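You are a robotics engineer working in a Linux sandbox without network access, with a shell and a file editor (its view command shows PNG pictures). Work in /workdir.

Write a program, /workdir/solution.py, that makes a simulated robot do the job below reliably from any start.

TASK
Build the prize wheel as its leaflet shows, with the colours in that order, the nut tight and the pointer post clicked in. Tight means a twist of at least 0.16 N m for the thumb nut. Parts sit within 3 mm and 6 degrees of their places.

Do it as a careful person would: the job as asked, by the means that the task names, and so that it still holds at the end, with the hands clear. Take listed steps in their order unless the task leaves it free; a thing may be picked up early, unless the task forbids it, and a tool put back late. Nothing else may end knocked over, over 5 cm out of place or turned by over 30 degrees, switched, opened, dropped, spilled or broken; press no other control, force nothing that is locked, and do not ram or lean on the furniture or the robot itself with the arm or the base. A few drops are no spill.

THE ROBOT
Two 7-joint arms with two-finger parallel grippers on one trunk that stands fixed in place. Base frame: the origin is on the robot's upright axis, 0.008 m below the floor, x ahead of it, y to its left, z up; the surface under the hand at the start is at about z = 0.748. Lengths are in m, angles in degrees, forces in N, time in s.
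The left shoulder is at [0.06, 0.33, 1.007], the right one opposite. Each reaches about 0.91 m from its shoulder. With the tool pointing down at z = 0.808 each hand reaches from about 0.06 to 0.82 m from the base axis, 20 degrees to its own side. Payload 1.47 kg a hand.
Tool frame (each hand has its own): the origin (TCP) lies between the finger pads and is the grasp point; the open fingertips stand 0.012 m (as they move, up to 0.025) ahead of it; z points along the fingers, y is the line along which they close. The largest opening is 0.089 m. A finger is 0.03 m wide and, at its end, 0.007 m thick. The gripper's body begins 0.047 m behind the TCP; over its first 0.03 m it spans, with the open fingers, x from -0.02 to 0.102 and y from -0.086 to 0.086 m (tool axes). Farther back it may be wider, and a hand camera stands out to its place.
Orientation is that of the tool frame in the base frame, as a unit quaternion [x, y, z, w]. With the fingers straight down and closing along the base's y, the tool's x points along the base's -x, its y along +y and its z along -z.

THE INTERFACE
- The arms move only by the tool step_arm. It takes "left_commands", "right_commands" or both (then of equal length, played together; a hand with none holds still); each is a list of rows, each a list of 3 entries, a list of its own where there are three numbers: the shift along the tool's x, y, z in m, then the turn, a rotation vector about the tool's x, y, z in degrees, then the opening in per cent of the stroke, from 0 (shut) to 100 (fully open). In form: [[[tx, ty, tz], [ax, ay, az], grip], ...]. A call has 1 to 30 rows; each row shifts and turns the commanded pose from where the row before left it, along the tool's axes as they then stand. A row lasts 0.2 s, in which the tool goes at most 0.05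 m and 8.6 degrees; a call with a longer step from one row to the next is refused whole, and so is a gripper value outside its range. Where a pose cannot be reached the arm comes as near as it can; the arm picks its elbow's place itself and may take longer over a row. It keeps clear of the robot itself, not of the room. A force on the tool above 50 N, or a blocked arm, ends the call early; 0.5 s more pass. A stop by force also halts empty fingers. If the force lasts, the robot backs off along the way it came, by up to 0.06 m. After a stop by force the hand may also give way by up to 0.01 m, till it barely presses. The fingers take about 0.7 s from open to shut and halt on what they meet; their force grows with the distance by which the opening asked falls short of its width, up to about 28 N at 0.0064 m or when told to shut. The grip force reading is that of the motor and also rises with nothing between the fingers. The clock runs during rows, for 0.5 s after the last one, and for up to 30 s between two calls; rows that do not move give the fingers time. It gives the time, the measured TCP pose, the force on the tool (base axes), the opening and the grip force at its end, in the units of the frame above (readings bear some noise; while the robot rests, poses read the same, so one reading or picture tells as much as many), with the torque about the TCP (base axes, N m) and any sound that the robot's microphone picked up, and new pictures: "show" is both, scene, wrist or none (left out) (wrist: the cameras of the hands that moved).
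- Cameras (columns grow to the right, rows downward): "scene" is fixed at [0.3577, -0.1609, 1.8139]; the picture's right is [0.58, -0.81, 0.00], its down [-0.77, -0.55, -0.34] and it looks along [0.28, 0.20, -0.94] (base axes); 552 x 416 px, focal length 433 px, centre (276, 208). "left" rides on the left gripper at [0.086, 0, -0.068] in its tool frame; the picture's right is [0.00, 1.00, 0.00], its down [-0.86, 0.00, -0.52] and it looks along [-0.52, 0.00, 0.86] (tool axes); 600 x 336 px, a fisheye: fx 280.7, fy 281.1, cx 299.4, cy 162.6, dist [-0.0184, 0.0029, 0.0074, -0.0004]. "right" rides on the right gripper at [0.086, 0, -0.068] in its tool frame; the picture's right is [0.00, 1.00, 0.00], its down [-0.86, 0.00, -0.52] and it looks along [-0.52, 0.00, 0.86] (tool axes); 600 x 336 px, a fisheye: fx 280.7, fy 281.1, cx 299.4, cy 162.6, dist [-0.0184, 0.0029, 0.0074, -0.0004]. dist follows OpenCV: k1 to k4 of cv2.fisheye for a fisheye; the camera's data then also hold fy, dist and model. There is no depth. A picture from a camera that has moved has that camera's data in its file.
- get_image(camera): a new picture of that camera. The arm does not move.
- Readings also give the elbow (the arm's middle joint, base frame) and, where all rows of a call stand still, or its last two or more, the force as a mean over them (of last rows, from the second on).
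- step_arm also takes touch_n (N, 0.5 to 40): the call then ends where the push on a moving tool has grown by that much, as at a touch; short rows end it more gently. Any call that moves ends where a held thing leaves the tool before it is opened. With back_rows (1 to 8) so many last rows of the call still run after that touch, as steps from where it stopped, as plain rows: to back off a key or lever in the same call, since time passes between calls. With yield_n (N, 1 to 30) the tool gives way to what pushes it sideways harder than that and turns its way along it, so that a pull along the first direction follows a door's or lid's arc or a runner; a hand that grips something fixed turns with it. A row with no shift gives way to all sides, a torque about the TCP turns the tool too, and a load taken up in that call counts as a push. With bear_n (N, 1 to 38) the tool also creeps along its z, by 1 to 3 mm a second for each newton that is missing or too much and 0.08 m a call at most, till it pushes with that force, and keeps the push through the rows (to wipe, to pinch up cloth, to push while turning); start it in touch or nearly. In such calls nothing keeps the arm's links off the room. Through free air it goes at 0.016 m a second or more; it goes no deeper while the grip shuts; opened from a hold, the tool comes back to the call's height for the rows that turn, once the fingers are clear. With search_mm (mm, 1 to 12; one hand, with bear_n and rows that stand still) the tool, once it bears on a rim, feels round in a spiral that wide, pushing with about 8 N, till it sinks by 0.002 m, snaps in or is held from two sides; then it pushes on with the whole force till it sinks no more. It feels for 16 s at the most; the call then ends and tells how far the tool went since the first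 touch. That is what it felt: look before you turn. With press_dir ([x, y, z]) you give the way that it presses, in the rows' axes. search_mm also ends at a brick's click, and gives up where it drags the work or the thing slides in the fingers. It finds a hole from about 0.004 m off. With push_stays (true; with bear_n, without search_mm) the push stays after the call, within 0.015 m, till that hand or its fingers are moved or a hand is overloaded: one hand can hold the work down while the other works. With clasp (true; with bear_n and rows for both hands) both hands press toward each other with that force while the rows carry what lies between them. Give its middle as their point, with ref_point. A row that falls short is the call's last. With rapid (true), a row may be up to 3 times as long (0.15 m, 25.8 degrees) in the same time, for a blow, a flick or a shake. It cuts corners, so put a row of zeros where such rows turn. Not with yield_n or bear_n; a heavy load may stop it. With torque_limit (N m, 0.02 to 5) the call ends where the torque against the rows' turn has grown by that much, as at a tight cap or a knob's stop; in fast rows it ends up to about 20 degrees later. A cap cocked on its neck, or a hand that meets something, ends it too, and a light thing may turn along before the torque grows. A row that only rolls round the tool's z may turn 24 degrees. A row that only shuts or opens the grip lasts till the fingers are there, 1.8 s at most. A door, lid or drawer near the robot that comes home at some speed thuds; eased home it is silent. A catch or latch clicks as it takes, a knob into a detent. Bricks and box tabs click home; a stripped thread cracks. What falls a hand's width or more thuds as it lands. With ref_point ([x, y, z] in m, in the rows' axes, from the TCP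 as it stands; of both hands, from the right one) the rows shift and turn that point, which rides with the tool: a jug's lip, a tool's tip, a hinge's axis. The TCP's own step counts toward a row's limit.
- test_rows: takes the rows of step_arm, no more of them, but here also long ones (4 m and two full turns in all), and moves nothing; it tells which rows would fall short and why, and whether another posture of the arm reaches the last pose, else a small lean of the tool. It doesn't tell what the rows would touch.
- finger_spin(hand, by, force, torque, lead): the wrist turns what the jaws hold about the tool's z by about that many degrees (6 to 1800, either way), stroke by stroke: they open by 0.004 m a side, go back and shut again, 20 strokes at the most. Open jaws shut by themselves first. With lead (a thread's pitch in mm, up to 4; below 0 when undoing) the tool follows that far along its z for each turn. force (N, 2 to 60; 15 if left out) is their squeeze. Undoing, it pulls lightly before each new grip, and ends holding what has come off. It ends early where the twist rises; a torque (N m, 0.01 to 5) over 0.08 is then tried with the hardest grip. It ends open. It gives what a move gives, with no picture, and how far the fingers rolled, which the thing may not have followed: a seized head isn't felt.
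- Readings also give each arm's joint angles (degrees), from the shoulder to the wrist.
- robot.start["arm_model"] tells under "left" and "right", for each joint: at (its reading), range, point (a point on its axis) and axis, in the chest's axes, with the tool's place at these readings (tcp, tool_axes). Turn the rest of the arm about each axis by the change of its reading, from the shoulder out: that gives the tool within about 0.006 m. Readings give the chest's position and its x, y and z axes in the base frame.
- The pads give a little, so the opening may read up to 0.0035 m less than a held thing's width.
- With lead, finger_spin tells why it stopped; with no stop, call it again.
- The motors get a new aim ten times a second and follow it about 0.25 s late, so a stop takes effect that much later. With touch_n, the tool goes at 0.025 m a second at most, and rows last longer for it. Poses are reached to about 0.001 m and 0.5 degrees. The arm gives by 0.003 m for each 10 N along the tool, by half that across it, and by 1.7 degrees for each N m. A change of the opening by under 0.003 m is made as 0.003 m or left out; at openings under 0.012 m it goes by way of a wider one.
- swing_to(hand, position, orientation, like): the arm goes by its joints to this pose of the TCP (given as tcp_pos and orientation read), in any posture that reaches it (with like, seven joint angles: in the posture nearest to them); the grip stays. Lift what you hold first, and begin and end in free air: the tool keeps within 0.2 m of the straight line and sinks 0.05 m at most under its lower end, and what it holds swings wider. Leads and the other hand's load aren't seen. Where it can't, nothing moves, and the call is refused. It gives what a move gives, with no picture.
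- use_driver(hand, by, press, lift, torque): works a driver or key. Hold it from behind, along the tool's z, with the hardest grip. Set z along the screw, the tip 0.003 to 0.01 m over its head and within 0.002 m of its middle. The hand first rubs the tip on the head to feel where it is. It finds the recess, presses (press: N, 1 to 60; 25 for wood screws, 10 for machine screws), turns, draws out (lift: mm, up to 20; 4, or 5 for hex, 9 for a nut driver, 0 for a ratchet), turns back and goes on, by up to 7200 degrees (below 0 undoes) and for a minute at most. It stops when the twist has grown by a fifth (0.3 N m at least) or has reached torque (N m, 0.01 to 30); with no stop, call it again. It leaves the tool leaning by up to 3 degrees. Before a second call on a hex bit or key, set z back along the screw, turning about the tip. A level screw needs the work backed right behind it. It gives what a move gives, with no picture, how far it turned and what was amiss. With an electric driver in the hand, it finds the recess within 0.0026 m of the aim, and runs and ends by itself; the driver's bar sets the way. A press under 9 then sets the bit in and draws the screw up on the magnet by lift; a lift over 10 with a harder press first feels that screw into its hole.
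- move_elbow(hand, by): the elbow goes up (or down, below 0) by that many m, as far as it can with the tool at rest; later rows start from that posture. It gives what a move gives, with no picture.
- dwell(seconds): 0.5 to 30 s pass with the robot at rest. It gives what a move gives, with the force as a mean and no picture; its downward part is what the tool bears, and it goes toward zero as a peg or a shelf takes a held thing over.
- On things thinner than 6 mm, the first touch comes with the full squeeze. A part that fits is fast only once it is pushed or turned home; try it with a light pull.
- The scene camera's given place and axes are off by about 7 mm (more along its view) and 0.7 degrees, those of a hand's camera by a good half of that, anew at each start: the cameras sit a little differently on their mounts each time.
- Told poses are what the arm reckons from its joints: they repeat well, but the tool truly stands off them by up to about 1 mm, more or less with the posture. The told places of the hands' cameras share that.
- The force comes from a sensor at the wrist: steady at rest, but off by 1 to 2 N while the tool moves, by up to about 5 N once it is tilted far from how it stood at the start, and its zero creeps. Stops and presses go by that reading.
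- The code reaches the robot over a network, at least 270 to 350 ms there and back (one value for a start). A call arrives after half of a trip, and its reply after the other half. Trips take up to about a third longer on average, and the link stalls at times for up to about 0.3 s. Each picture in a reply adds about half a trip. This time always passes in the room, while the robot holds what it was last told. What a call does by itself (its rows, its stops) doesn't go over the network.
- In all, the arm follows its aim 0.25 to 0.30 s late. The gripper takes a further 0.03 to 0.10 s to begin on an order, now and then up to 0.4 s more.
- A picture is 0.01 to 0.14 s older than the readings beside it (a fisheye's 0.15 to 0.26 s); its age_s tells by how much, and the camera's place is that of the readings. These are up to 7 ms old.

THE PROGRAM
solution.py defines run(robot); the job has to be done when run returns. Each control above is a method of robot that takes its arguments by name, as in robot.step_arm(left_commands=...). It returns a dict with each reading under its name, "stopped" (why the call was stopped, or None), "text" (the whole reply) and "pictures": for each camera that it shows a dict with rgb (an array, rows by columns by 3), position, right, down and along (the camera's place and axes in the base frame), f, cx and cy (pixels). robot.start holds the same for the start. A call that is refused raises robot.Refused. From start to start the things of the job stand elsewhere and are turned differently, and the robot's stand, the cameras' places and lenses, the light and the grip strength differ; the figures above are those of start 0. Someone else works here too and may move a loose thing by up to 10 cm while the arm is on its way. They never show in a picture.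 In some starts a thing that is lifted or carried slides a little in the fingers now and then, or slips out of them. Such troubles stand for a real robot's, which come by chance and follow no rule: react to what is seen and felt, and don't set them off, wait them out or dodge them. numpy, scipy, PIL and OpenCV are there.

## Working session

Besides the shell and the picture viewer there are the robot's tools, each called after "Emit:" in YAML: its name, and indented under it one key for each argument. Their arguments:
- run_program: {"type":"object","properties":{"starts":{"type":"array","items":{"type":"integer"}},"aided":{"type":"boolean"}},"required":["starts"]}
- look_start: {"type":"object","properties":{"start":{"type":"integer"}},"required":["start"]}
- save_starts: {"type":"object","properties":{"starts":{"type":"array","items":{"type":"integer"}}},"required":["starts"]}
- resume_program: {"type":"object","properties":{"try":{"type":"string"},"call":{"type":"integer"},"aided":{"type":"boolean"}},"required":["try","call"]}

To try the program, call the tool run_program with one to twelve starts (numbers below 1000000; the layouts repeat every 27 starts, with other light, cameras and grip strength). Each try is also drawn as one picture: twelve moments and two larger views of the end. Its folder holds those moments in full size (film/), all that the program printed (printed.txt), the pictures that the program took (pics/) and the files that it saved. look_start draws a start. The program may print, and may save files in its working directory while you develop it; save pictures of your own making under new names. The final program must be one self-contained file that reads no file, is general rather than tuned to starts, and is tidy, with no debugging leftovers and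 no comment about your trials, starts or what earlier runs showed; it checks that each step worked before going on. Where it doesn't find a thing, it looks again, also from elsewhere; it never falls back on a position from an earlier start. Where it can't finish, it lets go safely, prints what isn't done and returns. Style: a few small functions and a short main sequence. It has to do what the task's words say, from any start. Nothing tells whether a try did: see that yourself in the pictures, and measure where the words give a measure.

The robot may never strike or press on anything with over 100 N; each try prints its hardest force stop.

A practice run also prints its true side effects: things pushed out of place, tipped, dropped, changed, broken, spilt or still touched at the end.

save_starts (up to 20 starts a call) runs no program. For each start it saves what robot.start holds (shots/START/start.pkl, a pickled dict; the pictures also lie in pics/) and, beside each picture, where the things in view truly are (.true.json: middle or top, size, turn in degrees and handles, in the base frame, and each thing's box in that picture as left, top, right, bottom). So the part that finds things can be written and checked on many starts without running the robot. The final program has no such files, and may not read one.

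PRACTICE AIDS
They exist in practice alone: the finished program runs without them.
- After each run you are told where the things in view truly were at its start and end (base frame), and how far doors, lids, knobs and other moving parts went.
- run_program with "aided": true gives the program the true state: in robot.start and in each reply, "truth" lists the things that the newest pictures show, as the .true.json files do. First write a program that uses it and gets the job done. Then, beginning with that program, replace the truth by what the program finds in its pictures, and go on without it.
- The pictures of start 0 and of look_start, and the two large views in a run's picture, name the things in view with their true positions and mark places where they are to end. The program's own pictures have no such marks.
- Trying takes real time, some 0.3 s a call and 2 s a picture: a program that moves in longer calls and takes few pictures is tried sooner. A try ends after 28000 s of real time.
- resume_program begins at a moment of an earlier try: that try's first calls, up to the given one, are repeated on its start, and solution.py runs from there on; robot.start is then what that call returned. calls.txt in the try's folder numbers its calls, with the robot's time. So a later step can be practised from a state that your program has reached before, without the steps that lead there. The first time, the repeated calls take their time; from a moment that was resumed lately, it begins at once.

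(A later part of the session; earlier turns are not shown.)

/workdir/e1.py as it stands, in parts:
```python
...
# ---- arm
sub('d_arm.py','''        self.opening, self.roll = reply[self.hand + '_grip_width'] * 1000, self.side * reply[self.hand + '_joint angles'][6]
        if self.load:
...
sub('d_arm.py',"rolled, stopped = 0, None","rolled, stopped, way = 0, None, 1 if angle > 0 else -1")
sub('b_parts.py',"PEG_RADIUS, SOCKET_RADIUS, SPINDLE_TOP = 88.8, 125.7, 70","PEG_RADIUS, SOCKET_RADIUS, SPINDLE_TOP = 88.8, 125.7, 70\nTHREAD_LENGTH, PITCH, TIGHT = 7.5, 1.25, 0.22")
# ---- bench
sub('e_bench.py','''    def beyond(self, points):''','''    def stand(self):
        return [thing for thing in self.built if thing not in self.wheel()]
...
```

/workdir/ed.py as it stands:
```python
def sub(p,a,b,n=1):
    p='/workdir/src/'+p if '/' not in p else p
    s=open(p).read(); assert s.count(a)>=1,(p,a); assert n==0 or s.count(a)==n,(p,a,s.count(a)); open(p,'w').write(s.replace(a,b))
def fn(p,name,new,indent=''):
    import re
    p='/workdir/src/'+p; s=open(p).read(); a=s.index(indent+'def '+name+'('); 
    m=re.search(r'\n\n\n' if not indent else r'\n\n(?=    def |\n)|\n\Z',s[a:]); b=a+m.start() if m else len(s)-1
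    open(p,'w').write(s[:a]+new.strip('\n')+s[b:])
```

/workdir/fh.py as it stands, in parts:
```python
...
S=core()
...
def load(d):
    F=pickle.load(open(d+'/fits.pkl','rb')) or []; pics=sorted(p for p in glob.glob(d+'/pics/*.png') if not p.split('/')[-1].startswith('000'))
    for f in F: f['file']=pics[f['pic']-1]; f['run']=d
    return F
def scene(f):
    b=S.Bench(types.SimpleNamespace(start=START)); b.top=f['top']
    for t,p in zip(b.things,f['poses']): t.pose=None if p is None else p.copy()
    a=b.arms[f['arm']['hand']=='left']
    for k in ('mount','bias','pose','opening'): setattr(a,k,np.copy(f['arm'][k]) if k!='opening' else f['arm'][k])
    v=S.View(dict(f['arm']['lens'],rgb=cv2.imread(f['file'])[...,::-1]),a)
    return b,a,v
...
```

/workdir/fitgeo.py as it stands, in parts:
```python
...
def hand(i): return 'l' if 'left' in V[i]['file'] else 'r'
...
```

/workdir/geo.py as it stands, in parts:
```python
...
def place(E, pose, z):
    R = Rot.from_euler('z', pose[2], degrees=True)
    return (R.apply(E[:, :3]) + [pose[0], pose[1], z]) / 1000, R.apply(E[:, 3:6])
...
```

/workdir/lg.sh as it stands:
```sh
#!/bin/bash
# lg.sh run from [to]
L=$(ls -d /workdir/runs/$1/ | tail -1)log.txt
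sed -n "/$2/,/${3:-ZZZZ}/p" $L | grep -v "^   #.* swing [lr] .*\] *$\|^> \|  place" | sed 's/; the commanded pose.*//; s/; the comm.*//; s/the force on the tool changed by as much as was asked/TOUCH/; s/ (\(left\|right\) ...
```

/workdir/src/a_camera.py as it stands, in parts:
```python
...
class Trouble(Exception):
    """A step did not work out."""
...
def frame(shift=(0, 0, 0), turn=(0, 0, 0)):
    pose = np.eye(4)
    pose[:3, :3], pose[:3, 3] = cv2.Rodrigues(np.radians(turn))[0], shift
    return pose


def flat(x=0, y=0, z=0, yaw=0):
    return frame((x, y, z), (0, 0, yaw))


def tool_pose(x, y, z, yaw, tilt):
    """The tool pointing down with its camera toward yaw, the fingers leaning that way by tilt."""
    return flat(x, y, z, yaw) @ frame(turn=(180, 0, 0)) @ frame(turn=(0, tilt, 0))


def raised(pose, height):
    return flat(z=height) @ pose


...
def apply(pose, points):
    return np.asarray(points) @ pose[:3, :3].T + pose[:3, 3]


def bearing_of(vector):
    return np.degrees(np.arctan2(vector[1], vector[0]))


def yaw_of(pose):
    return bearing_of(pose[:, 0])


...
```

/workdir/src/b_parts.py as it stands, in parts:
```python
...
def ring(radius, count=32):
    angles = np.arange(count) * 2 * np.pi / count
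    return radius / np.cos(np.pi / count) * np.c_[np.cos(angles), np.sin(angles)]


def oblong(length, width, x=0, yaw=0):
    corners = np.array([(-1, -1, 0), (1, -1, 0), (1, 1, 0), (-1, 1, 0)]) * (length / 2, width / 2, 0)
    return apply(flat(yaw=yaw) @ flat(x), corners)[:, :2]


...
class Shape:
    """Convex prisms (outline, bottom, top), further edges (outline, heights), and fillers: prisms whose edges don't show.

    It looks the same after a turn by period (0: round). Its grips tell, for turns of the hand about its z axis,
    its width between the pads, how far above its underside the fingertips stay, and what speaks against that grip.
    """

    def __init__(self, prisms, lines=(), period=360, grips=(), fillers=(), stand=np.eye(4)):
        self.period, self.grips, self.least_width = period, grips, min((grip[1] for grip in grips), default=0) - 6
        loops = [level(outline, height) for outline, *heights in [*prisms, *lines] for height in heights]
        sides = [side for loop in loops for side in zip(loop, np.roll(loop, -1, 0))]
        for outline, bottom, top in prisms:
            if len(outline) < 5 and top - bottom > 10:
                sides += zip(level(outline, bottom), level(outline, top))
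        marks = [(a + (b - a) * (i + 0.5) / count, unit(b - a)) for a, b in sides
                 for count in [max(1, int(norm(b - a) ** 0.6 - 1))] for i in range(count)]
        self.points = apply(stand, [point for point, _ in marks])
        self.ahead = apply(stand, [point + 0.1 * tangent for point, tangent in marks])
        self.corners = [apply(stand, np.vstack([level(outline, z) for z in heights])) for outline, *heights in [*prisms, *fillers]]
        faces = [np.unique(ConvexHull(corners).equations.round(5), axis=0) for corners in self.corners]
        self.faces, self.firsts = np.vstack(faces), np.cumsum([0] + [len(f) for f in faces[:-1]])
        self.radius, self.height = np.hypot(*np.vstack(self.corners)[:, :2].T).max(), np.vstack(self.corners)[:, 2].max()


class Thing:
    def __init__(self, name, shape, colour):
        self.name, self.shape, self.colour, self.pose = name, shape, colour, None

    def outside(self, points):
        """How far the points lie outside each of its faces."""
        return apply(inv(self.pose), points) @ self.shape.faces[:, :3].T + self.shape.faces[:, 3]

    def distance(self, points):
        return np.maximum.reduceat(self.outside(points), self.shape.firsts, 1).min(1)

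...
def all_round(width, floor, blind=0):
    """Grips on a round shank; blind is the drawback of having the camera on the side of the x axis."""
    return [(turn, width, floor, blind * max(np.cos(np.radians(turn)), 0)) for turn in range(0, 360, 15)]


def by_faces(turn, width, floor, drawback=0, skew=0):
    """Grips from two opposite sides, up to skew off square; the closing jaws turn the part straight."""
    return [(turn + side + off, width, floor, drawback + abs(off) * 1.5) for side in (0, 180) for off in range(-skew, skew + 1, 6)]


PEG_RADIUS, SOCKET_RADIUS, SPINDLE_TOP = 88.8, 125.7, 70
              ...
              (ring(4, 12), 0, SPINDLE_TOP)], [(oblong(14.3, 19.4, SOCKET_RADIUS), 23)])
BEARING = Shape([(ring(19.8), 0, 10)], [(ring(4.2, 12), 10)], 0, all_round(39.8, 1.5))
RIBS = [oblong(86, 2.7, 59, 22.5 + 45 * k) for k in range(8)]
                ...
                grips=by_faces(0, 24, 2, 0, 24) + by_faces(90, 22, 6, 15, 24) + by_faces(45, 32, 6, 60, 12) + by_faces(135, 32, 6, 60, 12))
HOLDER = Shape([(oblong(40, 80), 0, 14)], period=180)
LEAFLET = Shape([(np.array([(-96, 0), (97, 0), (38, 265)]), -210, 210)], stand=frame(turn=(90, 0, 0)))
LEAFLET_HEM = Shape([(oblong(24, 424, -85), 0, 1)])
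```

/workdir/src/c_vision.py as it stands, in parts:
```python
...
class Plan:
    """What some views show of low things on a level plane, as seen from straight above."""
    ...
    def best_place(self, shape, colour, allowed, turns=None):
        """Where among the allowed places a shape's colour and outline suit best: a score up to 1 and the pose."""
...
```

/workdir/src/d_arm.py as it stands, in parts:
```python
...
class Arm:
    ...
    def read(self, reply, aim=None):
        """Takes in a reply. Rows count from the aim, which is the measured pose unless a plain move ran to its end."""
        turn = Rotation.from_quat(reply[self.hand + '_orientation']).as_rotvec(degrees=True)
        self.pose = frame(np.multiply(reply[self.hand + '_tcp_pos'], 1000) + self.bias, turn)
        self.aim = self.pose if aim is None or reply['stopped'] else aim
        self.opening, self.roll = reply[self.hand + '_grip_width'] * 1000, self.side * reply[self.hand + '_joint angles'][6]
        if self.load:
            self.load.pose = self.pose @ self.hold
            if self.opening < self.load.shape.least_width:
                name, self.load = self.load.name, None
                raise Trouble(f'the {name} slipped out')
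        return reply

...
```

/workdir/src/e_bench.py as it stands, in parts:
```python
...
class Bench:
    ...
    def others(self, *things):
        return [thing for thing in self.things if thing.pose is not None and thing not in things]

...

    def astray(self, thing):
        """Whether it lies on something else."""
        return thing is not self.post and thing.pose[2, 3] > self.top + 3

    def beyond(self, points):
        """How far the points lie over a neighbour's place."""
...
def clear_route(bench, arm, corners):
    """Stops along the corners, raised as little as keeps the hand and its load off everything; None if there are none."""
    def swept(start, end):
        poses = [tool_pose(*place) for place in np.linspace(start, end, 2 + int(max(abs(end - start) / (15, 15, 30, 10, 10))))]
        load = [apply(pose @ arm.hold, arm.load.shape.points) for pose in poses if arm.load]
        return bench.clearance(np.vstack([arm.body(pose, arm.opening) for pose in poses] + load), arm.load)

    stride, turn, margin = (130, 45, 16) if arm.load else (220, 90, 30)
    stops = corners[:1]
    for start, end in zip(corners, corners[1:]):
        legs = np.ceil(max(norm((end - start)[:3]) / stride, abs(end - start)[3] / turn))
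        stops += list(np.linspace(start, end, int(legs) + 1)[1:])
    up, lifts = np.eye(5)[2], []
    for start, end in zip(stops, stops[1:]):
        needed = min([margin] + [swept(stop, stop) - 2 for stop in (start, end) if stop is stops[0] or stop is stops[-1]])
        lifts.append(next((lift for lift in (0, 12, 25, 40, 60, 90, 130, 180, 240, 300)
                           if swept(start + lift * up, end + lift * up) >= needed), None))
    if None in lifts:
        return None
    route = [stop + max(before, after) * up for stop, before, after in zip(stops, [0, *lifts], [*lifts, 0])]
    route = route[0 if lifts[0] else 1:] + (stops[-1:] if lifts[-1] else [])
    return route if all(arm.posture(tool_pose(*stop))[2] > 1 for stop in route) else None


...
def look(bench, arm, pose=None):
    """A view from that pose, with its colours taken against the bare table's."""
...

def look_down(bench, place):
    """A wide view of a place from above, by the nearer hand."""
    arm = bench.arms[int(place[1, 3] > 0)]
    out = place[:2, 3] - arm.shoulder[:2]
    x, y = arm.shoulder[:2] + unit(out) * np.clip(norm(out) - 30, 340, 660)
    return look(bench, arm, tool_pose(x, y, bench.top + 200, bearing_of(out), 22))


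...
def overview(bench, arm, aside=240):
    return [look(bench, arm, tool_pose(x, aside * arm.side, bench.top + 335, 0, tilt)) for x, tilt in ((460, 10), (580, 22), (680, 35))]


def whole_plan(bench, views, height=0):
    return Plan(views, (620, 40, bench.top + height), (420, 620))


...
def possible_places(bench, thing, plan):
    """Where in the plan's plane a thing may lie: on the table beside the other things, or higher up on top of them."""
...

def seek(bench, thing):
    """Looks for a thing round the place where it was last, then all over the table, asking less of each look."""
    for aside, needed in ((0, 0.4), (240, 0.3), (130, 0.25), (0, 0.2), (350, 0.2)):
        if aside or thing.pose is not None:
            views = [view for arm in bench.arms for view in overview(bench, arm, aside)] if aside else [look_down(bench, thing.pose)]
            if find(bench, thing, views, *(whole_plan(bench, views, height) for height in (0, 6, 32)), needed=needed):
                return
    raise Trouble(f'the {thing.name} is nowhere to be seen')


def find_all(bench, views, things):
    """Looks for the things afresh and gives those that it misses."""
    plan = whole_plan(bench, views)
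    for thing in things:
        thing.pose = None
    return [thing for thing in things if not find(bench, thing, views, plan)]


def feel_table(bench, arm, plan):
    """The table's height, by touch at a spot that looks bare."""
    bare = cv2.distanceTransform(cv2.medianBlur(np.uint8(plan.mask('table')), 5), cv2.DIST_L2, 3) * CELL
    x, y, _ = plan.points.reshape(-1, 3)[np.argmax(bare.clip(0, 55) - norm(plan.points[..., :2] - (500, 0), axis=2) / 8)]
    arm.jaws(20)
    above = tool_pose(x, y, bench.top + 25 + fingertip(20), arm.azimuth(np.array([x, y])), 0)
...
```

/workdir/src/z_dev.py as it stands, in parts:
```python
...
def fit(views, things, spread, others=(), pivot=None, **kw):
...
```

Emit:
run_program:
  starts: [16,20,22,24,7,12]
  aided: true

```text
start 16: the program ran to its end; ended at 972 s after 387 calls; force stops 0; side effects: none; picture: runs/024_start16/film.png
truly, at the start (base frame, m): spindle foot middle [0.682, 0.06, 0.774], turned -88.0 degrees; thrust bearing middle [0.784, 0.169, 0.744], turned 91.0 degrees; ribbed disc middle [0.545, -0.173, 0.753], turned 170.0 degrees; red prize wedge middle [0.687, 0.29, 0.752], turned 92.0 degrees; yellow prize wedge middle [0.541, 0.361, 0.752], turned -97.0 degrees; blue prize wedge middle [0.485, 0.094, 0.752], turned 58.0 degrees; green prize wedge middle [0.65, 0.504, 0.752], turned 54.0 degrees; red prize wedge middle [0.693, 0.203, 0.752], turned -84.0 degrees; yellow prize wedge middle [0.543, 0.463, 0.752], turned -176.0 degrees; blue prize wedge middle [0.728, 0.378, 0.752], turned -81.0 degrees; green prize wedge middle [0.569, 0.24, 0.752], turned 93.0 degrees; hub cover middle [0.779, 0.256, 0.748], turned 103.0 degrees; red pointer middle [0.884, -0.193, 0.747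], turned -158.0 degrees; thumb nut middle [0.491, 0.187, 0.747], turned -55.0 degrees; pointer post middle [0.791, -0.046, 0.778], turned -88.0 degrees; blue plug middle [0.377, 0.635, 0.745], turned -178.0 degrees
truly, at the end (base frame, m): spindle foot middle [0.682, 0.06, 0.774], turned -88.0 degrees; ribbed disc middle [0.651, 0.059, 0.779], turned -178.0 degrees; red prize wedge middle [0.591, 0.056, 0.783], turned 92.0 degrees; yellow prize wedge middle [0.693, 0.104, 0.783], turned -43.0 degrees; blue prize wedge middle [0.649, 0.119, 0.783], turned 2.0 degrees; green prize wedge middle [0.695, 0.018, 0.783], turned -133.0 degrees; red prize wedge middle [0.712, 0.062, 0.783], turned -88.0 degrees; yellow prize wedge middle [0.61, 0.014, 0.783], turned 137.0 degrees; blue prize wedge middle [0.654, -0.003, 0.783], turned -178.0 degrees; green prize wedge middle [0.607, 0.1, 0.783], turned 47.0 degrees; hub cover middle [0.651, 0.059, 0.787], turned 105.0 degrees; red pointer middle [0.758, 0.063, 0.811], turned -88.0 degrees; thumb nut middle [0.651, 0.059, 0.805], turned 38.0 degrees; pointer post middle [0.778, 0.063, 0.782], turned -88.0 degrees; blue plug middle [0.377, 0.635, 0.745], turned -178.0 degrees; red plug middle [0.464, 0.643, 0.746], turned -178.0 degrees
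calls 387 cpu 72

start 20: the program ran to its end; ended at 983 s after 385 calls; force stops 0; side effects: none; picture: runs/024_start20/film.png
truly, at the start (base frame, m): spindle foot middle [0.622, 0.056, 0.768], turned -88.0 degrees; thrust bearing middle [0.719, 0.216, 0.738], turned 107.0 degrees; ribbed disc middle [0.538, -0.198, 0.746], turned -16.0 degrees; red prize wedge middle [0.63, 0.286, 0.745], turned 92.0 degrees; yellow prize wedge middle [0.325, 0.311, 0.745], turned -175.0 degrees; blue prize wedge middle [0.821, 0.39, 0.745], turned -91.0 degrees; green prize wedge middle [0.663, 0.452, 0.745], turned 99.0 degrees; red prize wedge middle [0.613, 0.19, 0.745], turned -91.0 degrees; yellow prize wedge middle [0.464, 0.423, 0.745], turned -143.0 degrees; blue prize wedge middle [0.629, 0.366, 0.745], turned -88.0 degrees; green prize wedge middle [0.451, 0.27, 0.745], turned 94.0 degrees; hub cover middle [0.438, 0.162, 0.742], turned 26.0 degrees; red pointer middle [0.81, -0.297, 0.741], turned 12.0 degrees; thumb nut middle [0.458, 0.061, 0.741], turned -93.0 degrees; pointer post middle [0.73, -0.051, 0.771], turned -88.0 degrees
truly, at the end (base frame, m): spindle foot middle [0.622, 0.056, 0.768], turned -89.0 degrees; ribbed disc middle [0.591, 0.055, 0.772], turned 1.0 degrees; red prize wedge middle [0.531, 0.054, 0.776], turned 91.0 degrees; yellow prize wedge middle [0.633, 0.098, 0.776], turned -44.0 degrees; blue prize wedge middle [0.592, -0.007, 0.776], turned -180.0 degrees; green prize wedge middle [0.635, 0.012, 0.776], turned -134.0 degrees; red prize wedge middle [0.652, 0.056, 0.776], turned -90.0 degrees; yellow prize wedge middle [0.549, 0.011, 0.776], turned 136.0 degrees; blue prize wedge middle [0.591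, 0.116, 0.776], turned 1.0 degrees; green prize wedge middle [0.547, 0.097, 0.776], turned 46.0 degrees; hub cover middle [0.592, 0.055, 0.781], turned 26.0 degrees; red pointer middle [0.698, 0.058, 0.805], turned -89.0 degrees; thumb nut middle [0.591, 0.055, 0.799], turned 30.0 degrees; pointer post middle [0.718, 0.058, 0.776], turned -89.0 degrees; blue plug middle [0.325, 0.635, 0.739], turned -178.0 degrees; red plug middle [0.413, 0.642, 0.739], turned -178.0 degrees
calls 385 cpu 71

start 22: the program ran to its end; ended at 913 s after 365 calls; force stops 0; side effects: none; picture: runs/024_start22/film.png
truly, at the start (base frame, m): spindle foot middle [0.681, -0.033, 0.772], turned -84.0 degrees; thrust bearing middle [0.711, -0.159, 0.742], turned 17.0 degrees; ribbed disc middle [0.548, -0.276, 0.751], turned 98.0 degrees; red prize wedge middle [0.675, 0.218, 0.75], turned 22.0 degrees; yellow prize wedge middle [0.516, 0.264, 0.75], turned -88.0 degrees; blue prize wedge middle [0.551, 0.131, 0.75], turned 114.0 degrees; green prize wedge middle [0.624, 0.363, 0.75], turned 76.0 degrees; red prize wedge middle [0.661, 0.11, 0.75], turned -81.0 degrees; yellow prize wedge middle [0.396, 0.345, 0.75], turned 115.0 degrees; blue prize wedge middle [0.751, 0.363, 0.75], turned -168.0 degrees; green prize wedge middle [0.456, -0.056, 0.75], turned 11.0 degrees; hub cover middle [0.77, 0.12, 0.746], turned 113.0 degrees; red pointer middle [0.923, -0.344, 0.745], turned 175.0 degrees; thumb nut middle [0.755, 0.285, 0.745], turned 102.0 degrees; pointer post middle [0.796, -0.132, 0.776], turned -84.0 degrees; blue plug middle [0.342, 0.522, 0.743], turned -174.0 degrees
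truly, at the end (base frame, m): spindle foot middle [0.681, -0.033, 0.772], turned -84.0 degrees; ribbed disc middle [0.651, -0.037, 0.777], turned 96.0 degrees; red prize wedge middle [0.59, -0.044, 0.781], turned 96.0 degrees; yellow prize wedge middle [0.688, 0.011, 0.781], turned -39.0 degrees; blue prize wedge middle [0.644, 0.023, 0.781], turned 6.0 degrees; green prize wedge middle [0.698, -0.075, 0.781], turned -128.0 degrees; red prize wedge middle [0.711, -0.03, 0.781], turned -84.0 degrees; yellow prize wedge middle [0.613, -0.084, 0.781], turned 141.0 degrees; blue prize wedge middle [0.657, -0.097, 0.781], turned -174.0 degrees; green prize wedge middle [0.603, 0.001, 0.781], turned 51.0 degrees; hub cover middle [0.651, -0.037, 0.785], turned 119.0 degrees; red pointer middle [0.757, -0.026, 0.809], turned -83.0 degrees; thumb nut middle [0.651, -0.036, 0.803], turned -111.0 degrees; pointer post middle [0.777, -0.024, 0.78], turned -84.0 degrees; blue plug middle [0.342, 0.522, 0.743], turned -174.0 degrees; red plug middle [0.429, 0.535, 0.744], turned -174.0 degrees
calls 365 cpu 71

start 24: the program ran to its end; ended at 987 s after 391 calls; force stops 0; side effects: none; picture: runs/024_start24/film.png
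truly, at the start (base frame, m): spindle foot middle [0.644, -0.112, 0.785], turned -93.0 degrees; thrust bearing middle [0.63, 0.02, 0.755], turned 80.0 degrees; ribbed disc middle [0.592, -0.327, 0.763], turned -100.0 degrees; red prize wedge middle [0.667, 0.105, 0.762], turned 78.0 degrees; yellow prize wedge middle [0.825, 0.23, 0.762], turned -166.0 degrees; blue prize wedge middle [0.455, -0.073, 0.762], turned 81.0 degrees; green prize wedge middle [0.639, 0.293, 0.762], turned 102.0 degrees; red prize wedge middle [0.506, 0.037, 0.762], turned -105.0 degrees; yellow prize wedge middle [0.444, 0.204, 0.762], turned -82.0 degrees; blue prize wedge middle [0.675, 0.197, 0.762], turned -93.0 degrees; green prize wedge middle [0.57, 0.155, 0.762], turned -5.0 degrees; hub cover middle [0.738, 0.01, 0.759], turned 7.0 degrees; red pointer middle [0.895, -0.359, 0.758], turned -5.0 degrees; thumb nut middle [0.413, 0.074, 0.758], turned -29.0 degrees; pointer post middle [0.743, -0.228, 0.788], turned -93.0 degrees; blue plug middle [0.393, 0.488, 0.756], turned 177.0 degrees
truly, at the end (base frame, m): spindle foot middle [0.643, -0.113, 0.785], turned -93.0 degrees; ribbed disc middle [0.613, -0.111, 0.789], turned -93.0 degrees; red prize wedge middle [0.553, -0.108, 0.793], turned 87.0 degrees; yellow prize wedge middle [0.568, -0.153, 0.793], turned 132.0 degrees; blue prize wedge middle [0.617, -0.05, 0.793], turned -3.0 degrees; green prize wedge middle [0.655, -0.156, 0.793], turned -138.0 degrees; red prize wedge middle [0.674, -0.114, 0.793], turned -93.0 degrees; yellow prize wedge middle [0.658, -0.07, 0.793], turned -48.0 degrees; blue prize wedge middle [0.611, -0.172, 0.793], turned 177.0 degrees; green prize wedge middle [0.573, -0.067, 0.793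], turned 42.0 degrees; hub cover middle [0.612, -0.111, 0.798], turned 4.0 degrees; red pointer middle [0.719, -0.116, 0.822], turned -93.0 degrees; thumb nut middle [0.613, -0.111, 0.816], turned 97.0 degrees; pointer post middle [0.74, -0.117, 0.792], turned -93.0 degrees; blue plug middle [0.393, 0.488, 0.756], turned 177.0 degrees; yellow plug middle [0.441, 0.554, 0.757], turned 177.0 degrees
# 144 Mishap: the fingers missed the blue wedge
calls 391 cpu 82

start 7: the program ran to its end; ended at 996 s after 404 calls; force stops 0; side effects: none; picture: runs/024_start7/film.png
truly, at the start (base frame, m): spindle foot middle [0.506, -0.007, 0.769], turned 93.0 degrees; thrust bearing middle [0.761, 0.139, 0.739], turned 72.0 degrees; ribbed disc middle [0.478, -0.268, 0.747], turned 26.0 degrees; red prize wedge middle [0.656, 0.23, 0.746], turned 94.0 degrees; yellow prize wedge middle [0.513, 0.318, 0.746], turned -63.0 degrees; blue prize wedge middle [0.562, 0.14, 0.746], turned -91.0 degrees; green prize wedge middle [0.75, 0.377, 0.746], turned 80.0 degrees; red prize wedge middle [0.67, 0.137, 0.746], turned -83.0 degrees; yellow prize wedge middle [0.534, 0.434, 0.746], turned -159.0 degrees; blue prize wedge middle [0.652, 0.31, 0.746], turned -86.0 degrees; green prize wedge middle [0.543, 0.223, 0.746], turned 94.0 degrees; hub cover middle [0.643, 0.399, 0.743], turned 70.0 degrees; red pointer middle [0.92, -0.217, 0.742], turned 140.0 degrees; thumb nut middle [0.677, 0.04, 0.742], turned 122.0 degrees; pointer post middle [0.768, -0.103, 0.772], turned -86.0 degrees
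truly, at the end (base frame, m): spindle foot middle [0.506, -0.006, 0.769], turned 93.0 degrees; ribbed disc middle [0.537, -0.005, 0.773], turned 50.0 degrees; red prize wedge middle [0.597, 0.0, 0.777], turned -85.0 degrees; yellow prize wedge middle [0.498, -0.051, 0.777], turned 140.0 degrees; blue prize wedge middle [0.542, -0.065, 0.777], turned -176.0 degrees; green prize wedge middle [0.491, 0.034, 0.777], turned 50.0 degrees; red prize wedge middle [0.476, -0.01, 0.777], turned 95.0 degrees; yellow prize wedge middle [0.577, 0.042, 0.777], turned -40.0 degrees; blue prize wedge middle [0.532, 0.056, 0.777], turned 4.0 degrees; green prize wedge middle [0.584, -0.044, 0.777], turned -131.0 degrees; hub cover middle [0.537, -0.005, 0.782], turned 75.0 degrees; red pointer middle [0.43, -0.011, 0.806], turned 93.0 degrees; thumb nut middle [0.537, -0.005, 0.8], turned -112.0 degrees; pointer post middle [0.41, -0.012, 0.776], turned -87.0 degrees; blue plug middle [0.338, 0.567, 0.74], turned -176.0 degrees; red plug middle [0.426, 0.577, 0.74], turned -176.0 degrees
# 255 Mishap: the fingers missed the green wedge
calls 404 cpu 80

start 12: the program ran to its end; ended at 926 s after 370 calls; force stops 0; side effects: none; picture: runs/024_start12/film.png
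truly, at the start (base frame, m): spindle foot middle [0.649, 0.085, 0.775], turned -87.0 degrees; thrust bearing middle [0.753, 0.227, 0.745], turned 2.0 degrees; ribbed disc middle [0.518, -0.143, 0.754], turned 13.0 degrees; red prize wedge middle [0.643, 0.368, 0.753], turned 63.0 degrees; yellow prize wedge middle [0.499, 0.346, 0.753], turned -66.0 degrees; blue prize wedge middle [0.506, 0.226, 0.753], turned 83.0 degrees; green prize wedge middle [0.636, 0.49, 0.753], turned 101.0 degrees; red prize wedge middle [0.638, 0.231, 0.753], turned -100.0 degrees; yellow prize wedge middle [0.531, 0.47, 0.753], turned 93.0 degrees; blue prize wedge middle [0.34, 0.458, 0.753], turned -142.0 degrees; green prize wedge middle [0.467, 0.123, 0.753], turned 96.0 degrees; hub cover middle [0.905, 0.406, 0.749], turned 48.0 degrees; red pointer middle [0.88, -0.207, 0.748], turned -13.0 degrees; thumb nut middle [0.754, 0.37, 0.748], turned 125.0 degrees; pointer post middle [0.759, -0.02, 0.779], turned -87.0 degrees; red plug middle [0.428, 0.666, 0.747], turned -177.0 degrees
truly, at the end (base frame, m): spindle foot middle [0.649, 0.085, 0.775], turned -87.0 degrees; ribbed disc middle [0.619, 0.084, 0.78], turned 3.0 degrees; red prize wedge middle [0.559, 0.08, 0.784], turned 93.0 degrees; yellow prize wedge middle [0.66, 0.129, 0.784], turned -42.0 degrees; blue prize wedge middle [0.616, 0.144, 0.784], turned 3.0 degrees; green prize wedge middle [0.664, 0.043, 0.784], turned -132.0 degrees; red prize wedge middle [0.68, 0.087, 0.784], turned -87.0 degrees; yellow prize wedge middle [0.578, 0.039, 0.784], turned 138.0 degrees; blue prize wedge middle [0.622, 0.022, 0.784], turned -177.0 degrees; green prize wedge middle [0.574, 0.124, 0.784], turned 48.0 degrees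; hub cover middle [0.619, 0.084, 0.788], turned 51.0 degrees; red pointer middle [0.725, 0.089, 0.812], turned -88.0 degrees; thumb nut middle [0.619, 0.084, 0.806], turned -121.0 degrees; pointer post middle [0.746, 0.089, 0.783], turned -87.0 degrees; blue plug middle [0.34, 0.658, 0.746], turned -177.0 degrees; red plug middle [0.428, 0.666, 0.747], turned -177.0 degrees
calls 370 cpu 71
```

```bash
cd /workdir && for r in 023_start16 023_start20; do echo == $r; W=165 ./lg.sh $r "DROP bearing" "SKIP bearing\|assemble disc" | grep -v "^#.*show: wrist" | head -32; done; python - <<'P'
import pickle
s=pickle.load(open('shots/0/start.pkl','rb')); print(s['arm_model']['right']['range'])
P
```

```text
== 023_start16
DROP bearing 0 5 h 67 err [-66.9 -62.6 67.3] -0.0 tilt 0
# 101 246.7 l 5 [718.8 113.9 836.3] F [0.1, 0.2, -0.2] Tz -0.01 w 88.9 
# 102 248.4 l 1 [718.5 114.2 836.1] F [0.0, 0.2, -0.2] Tz -0.01 w 0.0 
! TROUBLE bring foot the bearing slipped out
# 103 249.7 l 1 [718.5 114.3 836.1] F [0.0, 0.2, -0.3] Tz -0.02 w 12.1 
# 104 251.3 l 4 [718.6 113.9 896.2] F [-0.4, 0.2, -0.3] Tz 0.0 w 12.1 
# 105 253.0 l 1 [718.7 114. 896.1] F [-0.3, 0.1, -0.1] Tz -0.01 w 88.9 
 fit foot 1 0.8 [-1.5 -2.2 0. ] [0. 0. 2.4] at [650.5 57.8 739.6] 2.4 err [-1.2 -1.2 0.6] 0.4 tilt 0 
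 fit bearing 1 0.58 [-1.4 0.6 0. ] [0. 0. 0.] at [782.6 174.6 739.6] 0.0 err [-1.4 -1.4 0.6] 0.0 tilt 0 
< best_grasp bearing 11.3 (left, -45, 10) cpu 0.2
 fit bearing 1 0.53 [0.6 0.3 0. ] [0. 0. 0.] at [783.3 175.1 739.6] 0.0 err [-0.7 -0.9 0.6] 0.0 tilt 0 
< locate bearing True
# 112 268.3 l 14 touch_n: 6 [785.5 176.4 786.3] F [-0.1, 0.0, -0.2] Tz 0.01 w 53.9 
# 113 270.1 l 5 touch_n: 5 [785.4 176.3 768.5] F [-0.1, 0.0, -0.1] Tz 0.01 w 53.9 
# 114 271.9 l 1 [785.4 176.3 768.7] F [-0.2, 0.0, 0.1] Tz 0.01 w 39.6 
# 115 273.5 l 4 [785.3 176.1 786.4] F [0.4, 0.3, 0.1] Tz 0.0 w 0.0 [row 4: the held thing left the tool
! TROUBLE fetch bearing foot the bearing slipped out
# 116 274.8 l 1 [785.5 176.1 786.8] F [0.4, 0.2, 0.1] Tz 0.0 w 12.1 
# 117 276.6 l 5 [785.1 176. 846.6] F [-0.2, -0.3, -0.2] Tz 0.01 w 12.1 
# 118 278.3 l 1 [785.2 176.1 846.4] F [-0.4, -0.3, -0.1] Tz 0.02 w 88.9 
 fit foot 1 0.78 [ 0.5 -2.1 0. ] [0. 0. 2.3] at [650.5 57.9 739.6] 2.3 err [-1.2 -1.1 0.6] 0.3 tilt 0 
 fit bearing 1 0.84 [-0.6 0.4 0. ] [0. 0. 0.] at [781.4 172.4 739.6] 0.0 err [-0.6 -1.6 0.6] 0.0 tilt 0 
< best_grasp bearing 9.9 (left, -45, 10) cpu 0.2
 fit bearing 1 0.52 [0.2 0.4 0. ] [0. 0. 0.] at [781.7 172.9 739.6] 0.0 err [-0.3 -1.1 0.6] 0.0 tilt 0 
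< locate bearing True
# 125 296.1 l 14 touch_n: 6 [783.2 172.8 785.8] F [0.0, 0.2, 0.0] Tz 0.01 w 53.9 
# 126 298.0 l 5 touch_n: 5 [783. 173.6 768.4] F [0.2, -0.1, 0.5] Tz 0.02 w 53.9 
# 127 299.3 l 1 [783.2 172.9 768.2] F [-0.4, 0.1, 0.0] Tz 0.01 w 39.6 
# 128 301.0 l 4 [782.8 173.3 786.3] F [-0.4, 0.1, -0.3] Tz 0.02 w 39.6 
< fetch bearing foot 9.9 (left, -45, 10) cpu 0.3
! TROUBLE bring foot the bearing slipped out
# 131 305.9 l 1 [652.4 57.6 873.3] F [-0.4, -0.4, -0.1] Tz 0.02 w 88.9 
== 023_start20
DROP bearing 3 5 h 104 err [-24.5 -28. 88.3] -0.0 tilt 0
# 88 230.9 l 5 [591.3 54.7 862.1] F [-0.1, 0.0, 0.2] Tz 0.01 w 88.9 
# 89 232.7 l 1 [591.3 54.7 862. ] F [-0.3, -0.1, 0.3] Tz 0.01 w 0.0 
! TROUBLE bring foot the bearing slipped out
# 90 234.0 l 1 [591.3 54.7 862. ] F [-0.3, 0.0, 0.4] Tz 0.01 w 12.0 
# 91 235.9 l 5 [591.2 54.7 922.6] F [-0.2, 0.1, 0.0] Tz 0.01 w 12.0 
# 92 237.6 l 1 [591.2 54.7 922.3] F [0.0, 0.2, 0.0] Tz 0.01 w 88.4 
 fit foot 1 0.83 [-0.4 -0.8 0. ] [0. 0. 1.4] at [591.6 55.2 733.3] 1.4 err [-0.1 0.3 0.3] -0.6 tilt 0 
 fit bearing 1 0.71 [ 0.5 -1.7 0. ] [0. 0. 0.] at [616.5 84.3 739.3] 0.0 err [ 0.5 1.3 -9.7] 0.0 tilt 0 
 fit bearing 1 0.51 [0. 0.3 0. ] [0. 0. 0.] at [616. 82.3 765.3] 0.0 err [ 0. -0.7 16.3] 0.0 tilt 0 
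< best_grasp bearing 51.5 (left, -30, 0) cpu 2.1
< best_grasp bearing 49.5 (left, 0, 0) cpu 1.5
 fit bearing 1 0.39 [0.8 0.3 0. ] [0. 0. 0.] at [609.4 82.6 739.3] 0.0 err [-6.6 -0.4 -9.7] 0.0 tilt 0 
 fit bearing 1 0.72 [-0.5 -0.9 0. ] [0. 0. 0.] at [615.5 83.1 739.3] 0.0 err [-0.5 0.1 -9.7] 0.0 tilt 0 
 fit bearing 1 0.5 [-1.8 1.2 0. ] [0. 0. 0.] at [616.2 83.2 765.3] 0.0 err [ 0.2 0.2 16.3] 0.0 tilt 0 
< locate bearing False
< best_grasp bearing 51.4 (left, -30, 0) cpu 2.1
< best_grasp bearing 49.3 (left, 0, 0) cpu 1.5
 fit bearing 1 0.37 [2.4 0.3 0. ] [0. 0. 0.] at [612. 83.5 739.3] 0.0 err [-4. 0.5 -9.7] 0.0 tilt 0 
 fit bearing 1 0.73 [-0.7 -0.6 0. ] [0. 0. 0.] at [615.3 83.4 739.3] 0.0 err [-0.7 0.4 -9.7] 0.0 tilt 0 
 fit bearing 1 0.52 [-2.2 -0.6 0. ] [0. 0. 0.] at [615.8 83.4 765.3] 0.0 err [-0.2 0.4 16.3] 0.0 tilt 0 
< locate bearing False
< best_grasp bearing 51.4 (left, -30, 0) cpu 2.2
< best_grasp bearing 49.3 (left, 0, 0) cpu 1.6
 fit bearing 1 0.4 [ 0.2 -1.4 0. ] [0. 0. 0.] at [609.6 82.2 739.3] 0.0 err [-6.4 -0.8 -9.7] 0.0 tilt 0 
SKIP bearing
[[-175.0, 175.0], [-116.0, 118.0], [-175.0, 175.0], [-3.0, 181.0], [-175.0, 175.0], [-95.0, 178.0], [-175.0, 175.0]]
```

```bash
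cd /workdir && cat > e2.py <<'P'
from ed import *
sub('b_parts.py','''    its width between the pads, how far above its underside the fingertips stay, and what speaks against that grip.
    """

    def __init__(self, prisms, lines=(), period=360, grips=(), fillers=(), stand=np.eye(4)):
        self.period, self.grips, self.least_width = period, grips, min((grip[1] for grip in grips), default=0) - 6
''','''    its width between the pads, how far above its underside the fingertips stay, and what speaks against that grip.
    Each of its falls (a yaw, then a turn mainly about y) leaves it lying as another shape, to be gripped at the pinch.
    """

    def __init__(self, prisms, lines=(), period=360, grips=(), fillers=(), stand=np.eye(4), falls=(), pinch=(0, 0, 0)):
        self.period, self.grips, self.stand = period, grips, stand
''')
sub('b_parts.py','''np.vstack(self.corners)[:, 2].max()

''','''np.vstack(self.corners)[:, 2].max()
        self.fallen = []
        for yaw, *turn in falls:
            lying = self.resting(frame(turn=(*turn, 0)) @ flat(yaw=yaw) @ inv(frame(pinch)))
            across = apply(lying, np.vstack(self.corners))[:, 1]
            lying[1, 3] -= (across.min() + across.max()) / 2
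            self.fallen.append(Shape(prisms, lines, 360, by_faces(0, np.ptp(across), 1.5), fillers, lying))

    def resting(self, pose):
        """The pose, raised or lowered so that the shape's lowest corner is at height zero."""
        return raised(pose, -apply(pose, np.vstack(self.corners))[:, 2].min())

''')
sub('b_parts.py','''        self.name, self.shape, self.colour, self.pose = name, shape, colour, None
''','''        self.name, self.upright, self.shape, self.colour, self.pose = name, shape, shape, colour, None

    def tipped(self):
        return self.shape is not self.upright
''')
s=open('src/b_parts.py').read(); a=s.index('BEARING = Shape'); b=s.index('HOLDER = Shape')
open('src/b_parts.py','w').write(s[:a]+'''BEARING = Shape([(ring(19.8), 0, 10)], [(ring(4.2, 12), 10)], 0, all_round(39.8, 1.5), falls=[(0, 0, 90)], pinch=(0, 0, 5))
RIBS = [oblong(86, 2.7, 59, 22.5 + 45 * k) for k in range(8)]
DISC = Shape([], [(ring(16), 27), (ring(105.1, 60), 10), (ring(102, 60)[::-1], 10)] + [(rib, 10.2) for rib in RIBS], 45, all_round(32, 12),
             [(ring(16), 5, 27), (ring(105, 60), 0, 8)])
WEDGE = Shape([(np.array([(19.5, 6.5), (19.5, -6.5), *[(100.2 * np.cos(a), 100.2 * np.sin(a)) for a in np.linspace(-0.379, 0.379, 9)]])
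                - (PEG_RADIUS, 0), 0, 6)], grips=all_round(12, 8.5, 6), fillers=[(ring(6, 10), 0, 24)],
              falls=[(100, 31, 145), (-100, -31, 145)], pinch=(-29, 0, 3))
COVER = Shape([(ring(25.9), 0, 18.3)], [(ring(3.8, 12)[::-1], 18.3)], 0, all_round(51.8, 3), falls=[(0, 0, 90)], pinch=(0, 0, 9))
NUT = Shape([(ring(14.3), 6, 16)], [(ring(4, 12), 16)], 0, all_round(29, 3), [(ring(8, 12), 0, 6)],
            falls=[(0, 0, 90), (0, 0, 180)], pinch=(0, 0, 11))
POST = Shape([(oblong(12, 18), 0, 56), (oblong(6, 10), 56, 69.5)], period=180, grips=by_faces(0, 18, 32),
             falls=[(0, 0, 90), (90, 0, 90)], pinch=(0, 0, 38))
POINTER = Shape([(oblong(22.2, 24.2), 0, 15.5), (np.array([(11, -11.8), (52.5, 0), (11, 11.8)]), 0, 4)], [(oblong(6.6, 10)[::-1], 15.5)],
                grips=by_faces(0, 24, 2, 0, 24) + by_faces(90, 22, 6, 15, 24) + by_faces(45, 28, 6, 60, 12) + by_faces(135, 28, 6, 60, 12),
                falls=[(90, 0, 90), (-90, 0, 90), (180, 0, 90), (180, 0, 180)], pinch=(0, 0, 4))
'''+s[b:])
sub('d_arm.py','if self.opening < self.load.shape.least_width:','if self.opening < min(width for _, width, _, _ in self.load.shape.grips) / 2:')
fn('e_bench.py','astray','''
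    def astray(self, thing):
        """Whether it lies or leans on something else."""
        return thing.shape is not POST and not np.allclose(thing.pose[2], (0, 0, 1, self.top), atol=0.01)
''','    ')
sub('e_bench.py','abs(end - start)[3] / turn))','*abs(end - start)[3:] / (turn, turn / 2)))')
fn('e_bench.py','look_down','''
def look_down(bench, place, aside=0):
    """A wide view of a place from above, by the nearer hand."""
    arm = bench.arms[int(place[1, 3] > 0)]
    out = place[:2, 3] - arm.shoulder[:2]
    facing = flat(*arm.shoulder[:2], bench.top, bearing_of(out))
    return look(bench, arm, facing @ tool_pose(np.clip(norm(out) - 30, 340, 660), aside, 200, 0, 22))
''')
fn('e_bench.py','find','''
def guesses(bench, thing, plans):
    """Shapes and poses that the thing may have, and how far off each may be. Given several plans, it may lie any way."""
    if thing is bench.leaflet:
        _, pose = plans[0].best_place(LEAFLET_HEM, thing.colour, possible_places(bench, thing, plans[0]), range(-24, 25, 2))
        return [(LEAFLET, pose, (10, 25, 0, 0, 0, 3))]
    found = []
    if thing is bench.post:
        stands = raised(bench.holder.pose, 4), bench.foot.pose @ flat(SOCKET_RADIUS, z=10), flat(*thing.pose[:2, 3], bench.top, yaw_of(thing.pose))
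        found = [(POST, pose, (3, 3, 0, 0, 0, 3)) for pose in stands]
    for plan in plans:
        possible, loose = possible_places(bench, thing, plan), plan is not plans[0]
        for shape in [thing.upright, *thing.upright.fallen] if plans[1:] else [thing.upright]:
            score, pose = plan.best_place(shape, thing.colour, possible)
            if score > (0.4 if plans[1:] else 0.55) and shape is not POST:
                found.append((shape, pose, (6, 6, 5 * loose, 8 * loose, 8 * loose, {0: 0, 45: 22}.get(shape.period, 6))))
    return found


def find(bench, thing, views, *plans, needed=0.2):
    """Looks for a thing in plans made from the views, and tells whether its edges match as well as needed."""
    trials = [(needed, thing.shape, thing.pose)]
    for thing.shape, thing.pose, spread in guesses(bench, thing, plans):
        match = fit(views, [thing], spread, bench.others())
        trials.append((match - 0.1 * bench.astray(thing) - 0.05 * thing.tipped(), thing.shape, thing.pose))
    match, thing.shape, thing.pose = max(trials, key=lambda trial: trial[0])
    return match > needed
''')
fn('e_bench.py','seek','''
def seek(bench, thing):
    """Looks for a thing round the place where it was last, then all over the table, asking less of each look."""
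    heights = (0, 6, 16, 34)
    for aside, needed in ((0, 0.4), (240, 0.35), (130, 0.3), (0, 0.2), (350, 0.2)):
        if aside:
            views = [view for arm in bench.arms for view in overview(bench, arm, aside)]
            plans = [whole_plan(bench, views, height) for height in heights]
        elif thing.pose is not None:
            views = [look_down(bench, thing.pose, side) for side in (-45, 45)]
            plans = [Plan(views, (*thing.pose[:2, 3], bench.top + height), (thing.shape.radius + 200,) * 2) for height in heights]
        else:
            continue
        if find(bench, thing, views, *plans, needed=needed):
            return
    raise Trouble(f'the {thing.name} is nowhere to be seen')
''')
fn('e_bench.py','find_all','''
def find_all(bench, views, things):
    """Looks for the things afresh and gives those that it misses. The post is taken to stand in its holder."""
    plan, missed = whole_plan(bench, views), []
    for thing in things:
        thing.pose = None
    for thing in things:
        if thing is bench.post:
            thing.pose = None if bench.holder in missed else raised(bench.holder.pose, 4)
        elif not find(bench, thing, views, plan):
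            missed.append(thing)
    return missed
''')
sub('e_bench.py','''        seek(bench, thing)


def colours''','''        seek(bench, thing)
    bench.post.pose = raised(bench.holder.pose, 4)


def colours''')
P
python e2.py && cat > t_post.py <<'P'
from fh import *
for d in sorted(glob.glob('runs/02[1-4]_start*')):
    try: F=load(d)
    except Exception as e: continue
    for f in F:
        if len(f['things'])==2 and f['things'][0]==13:
            b,a,v=scene(f); p0=b.post.pose
            m1=S.fit([v],[b.post,b.holder],(5,5,0,0,0,4)); m2=S.fit([v],[b.post],(2,2,0,0,0,0),b.others()); p1=b.post.pose
            b,a,v=scene(f); m3=S.fit([v],[b.post],(4,4,0,0,0,4),b.others())
            print(d[5:],round(m1,2),round(m2,2),round(m3,2),(p1-p0)[:2,3],(b.post.pose-p1)[:2,3],round(S.yaw_of(b.post.pose)-S.yaw_of(p1),1))
P
python t_post.py | head -40
```

```text
021_start10 0.71 0.56 0.56 [-0.21  0.08] [-0.01 -0.01] 0.9
021_start11 0.64 0.51 0.54 [ 0.58 -0.06] [-0.03 -0.01] -1.6
021_start13 0.64 0.55 0.54 [-0.53  0.2 ] [-0.   -0.02] 0.3
021_start17 0.76 0.66 0.65 [-0.25 -0.96] [ 0. -0.] -0.1
021_start18 0.68 0.5 0.51 [ 0.91 -0.01] [ 0.   -0.01] 0.7
021_start19 0.59 0.6 0.6 [-0.32  0.1 ] [-0.01 -0.03] -0.9
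021_start22 0.59 0.51 0.51 [-0.19 -0.7 ] [-0.   -0.01] -0.4
022_start14 0.57 0.37 0.37 [-0.09 -0.08] [0.04 0.  ] -0.1
022_start15 0.67 0.53 0.55 [ 0.2  -0.32] [-0.01  0.15] -1.7
022_start16 0.7 0.56 0.56 [-0.2  -1.34] [ 0.   -0.01] -0.6
022_start16 0.56 0.33 0.36 [2.45 0.79] [ 0.34 -2.59] 3.1
022_start16 0.49 0.27 0.29 [2.13 2.64] [ 0.12 -2.93] 0.8
022_start16 0.48 0.28 0.28 [2.74 1.69] [-2.63  0.09] -1.7
022_start16 0.5 0.28 0.28 [2.86 1.24] [0.01 0.06] -1.1
022_start16 0.5 0.31 0.31 [ 3.14 -1.38] [ 0.02 -0.01] 0.5
022_start16 0.49 0.26 0.26 [ 2.67 -0.94] [0.09 0.02] 2.6
022_start16 0.5 0.28 0.29 [3.47 1.82] [-0.1  -2.86] 0.9
022_start16 0.49 0.27 0.28 [3.27 0.77] [0.1  0.13] 0.2
022_start16 0.5 0.26 0.27 [2.4  1.39] [0.11 0.05] -1.8
022_start16 0.5 0.27 0.27 [2.91 1.14] [0.01 0.01] -0.4
022_start16 0.49 0.29 0.29 [2.78 1.26] [-0.02 -0.04] -1.7
022_start16 0.49 0.28 0.28 [2.47 1.41] [ 0.06 -0.06] -1.4
022_start16 0.47 0.27 0.26 [2.88 1.85] [ 0.09 -0.03] -0.3
022_start16 0.49 0.27 0.27 [ 3.01 -1.46] [-2.57  2.97] -1.5
022_start16 0.49 0.23 0.25 [2.89 1.21] [-3.05  0.1 ] -2.6
022_start16 0.49 0.27 0.27 [2.52 1.23] [ 0.04 -0.01] -1.3
022_start16 0.5 0.3 0.29 [2.77 1.48] [ 0.02 -0.1 ] -0.7
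022_start16 0.5 0.27 0.28 [3.21 1.69] [ 0.02 -0.09] -1.7
022_start16 0.5 0.26 0.27 [2.8  1.61] [-2.81  0.1 ] -2.0
022_start16 0.5 0.32 0.32 [3.08 1.32] [0.03 0.01] -0.3
022_start2 0.74 0.7 0.71 [-0.08 -0.64] [0.   0.07] -1.1
022_start20 0.62 0.58 0.58 [-0.3 -0.2] [ 0.01 -0.05] 0.7
022_start21 0.55 0.5 0.51 [-0.57 -0.81] [-0.01  0.01] 1.5
022_start23 0.68 0.5 0.53 [-0.51 -0.4 ] [ 0.08 -0.02] 0.6
022_start24 0.72 0.64 0.65 [-0.19 -0.41] [ 0.01 -0.05] 0.8
022_start25 0.59 0.45 0.49 [0.15 0.19] [0.29 0.16] -3.2
022_start26 0.67 0.52 0.52 [-0.77 -1.24] [-0.01  0.02] -0.7
023_start24 0.24 0.24 0.13 [7.86 6.71] [ -7.4  -11.11] 8.2
023_start24 0.71 0.6 0.63 [-0.5  -1.86] [ 0.05 -0.07] 1.9
023_start24 0.18 0.26 0.27 [-1.71 -4.62] [-0.86  0.13] 2.8
```

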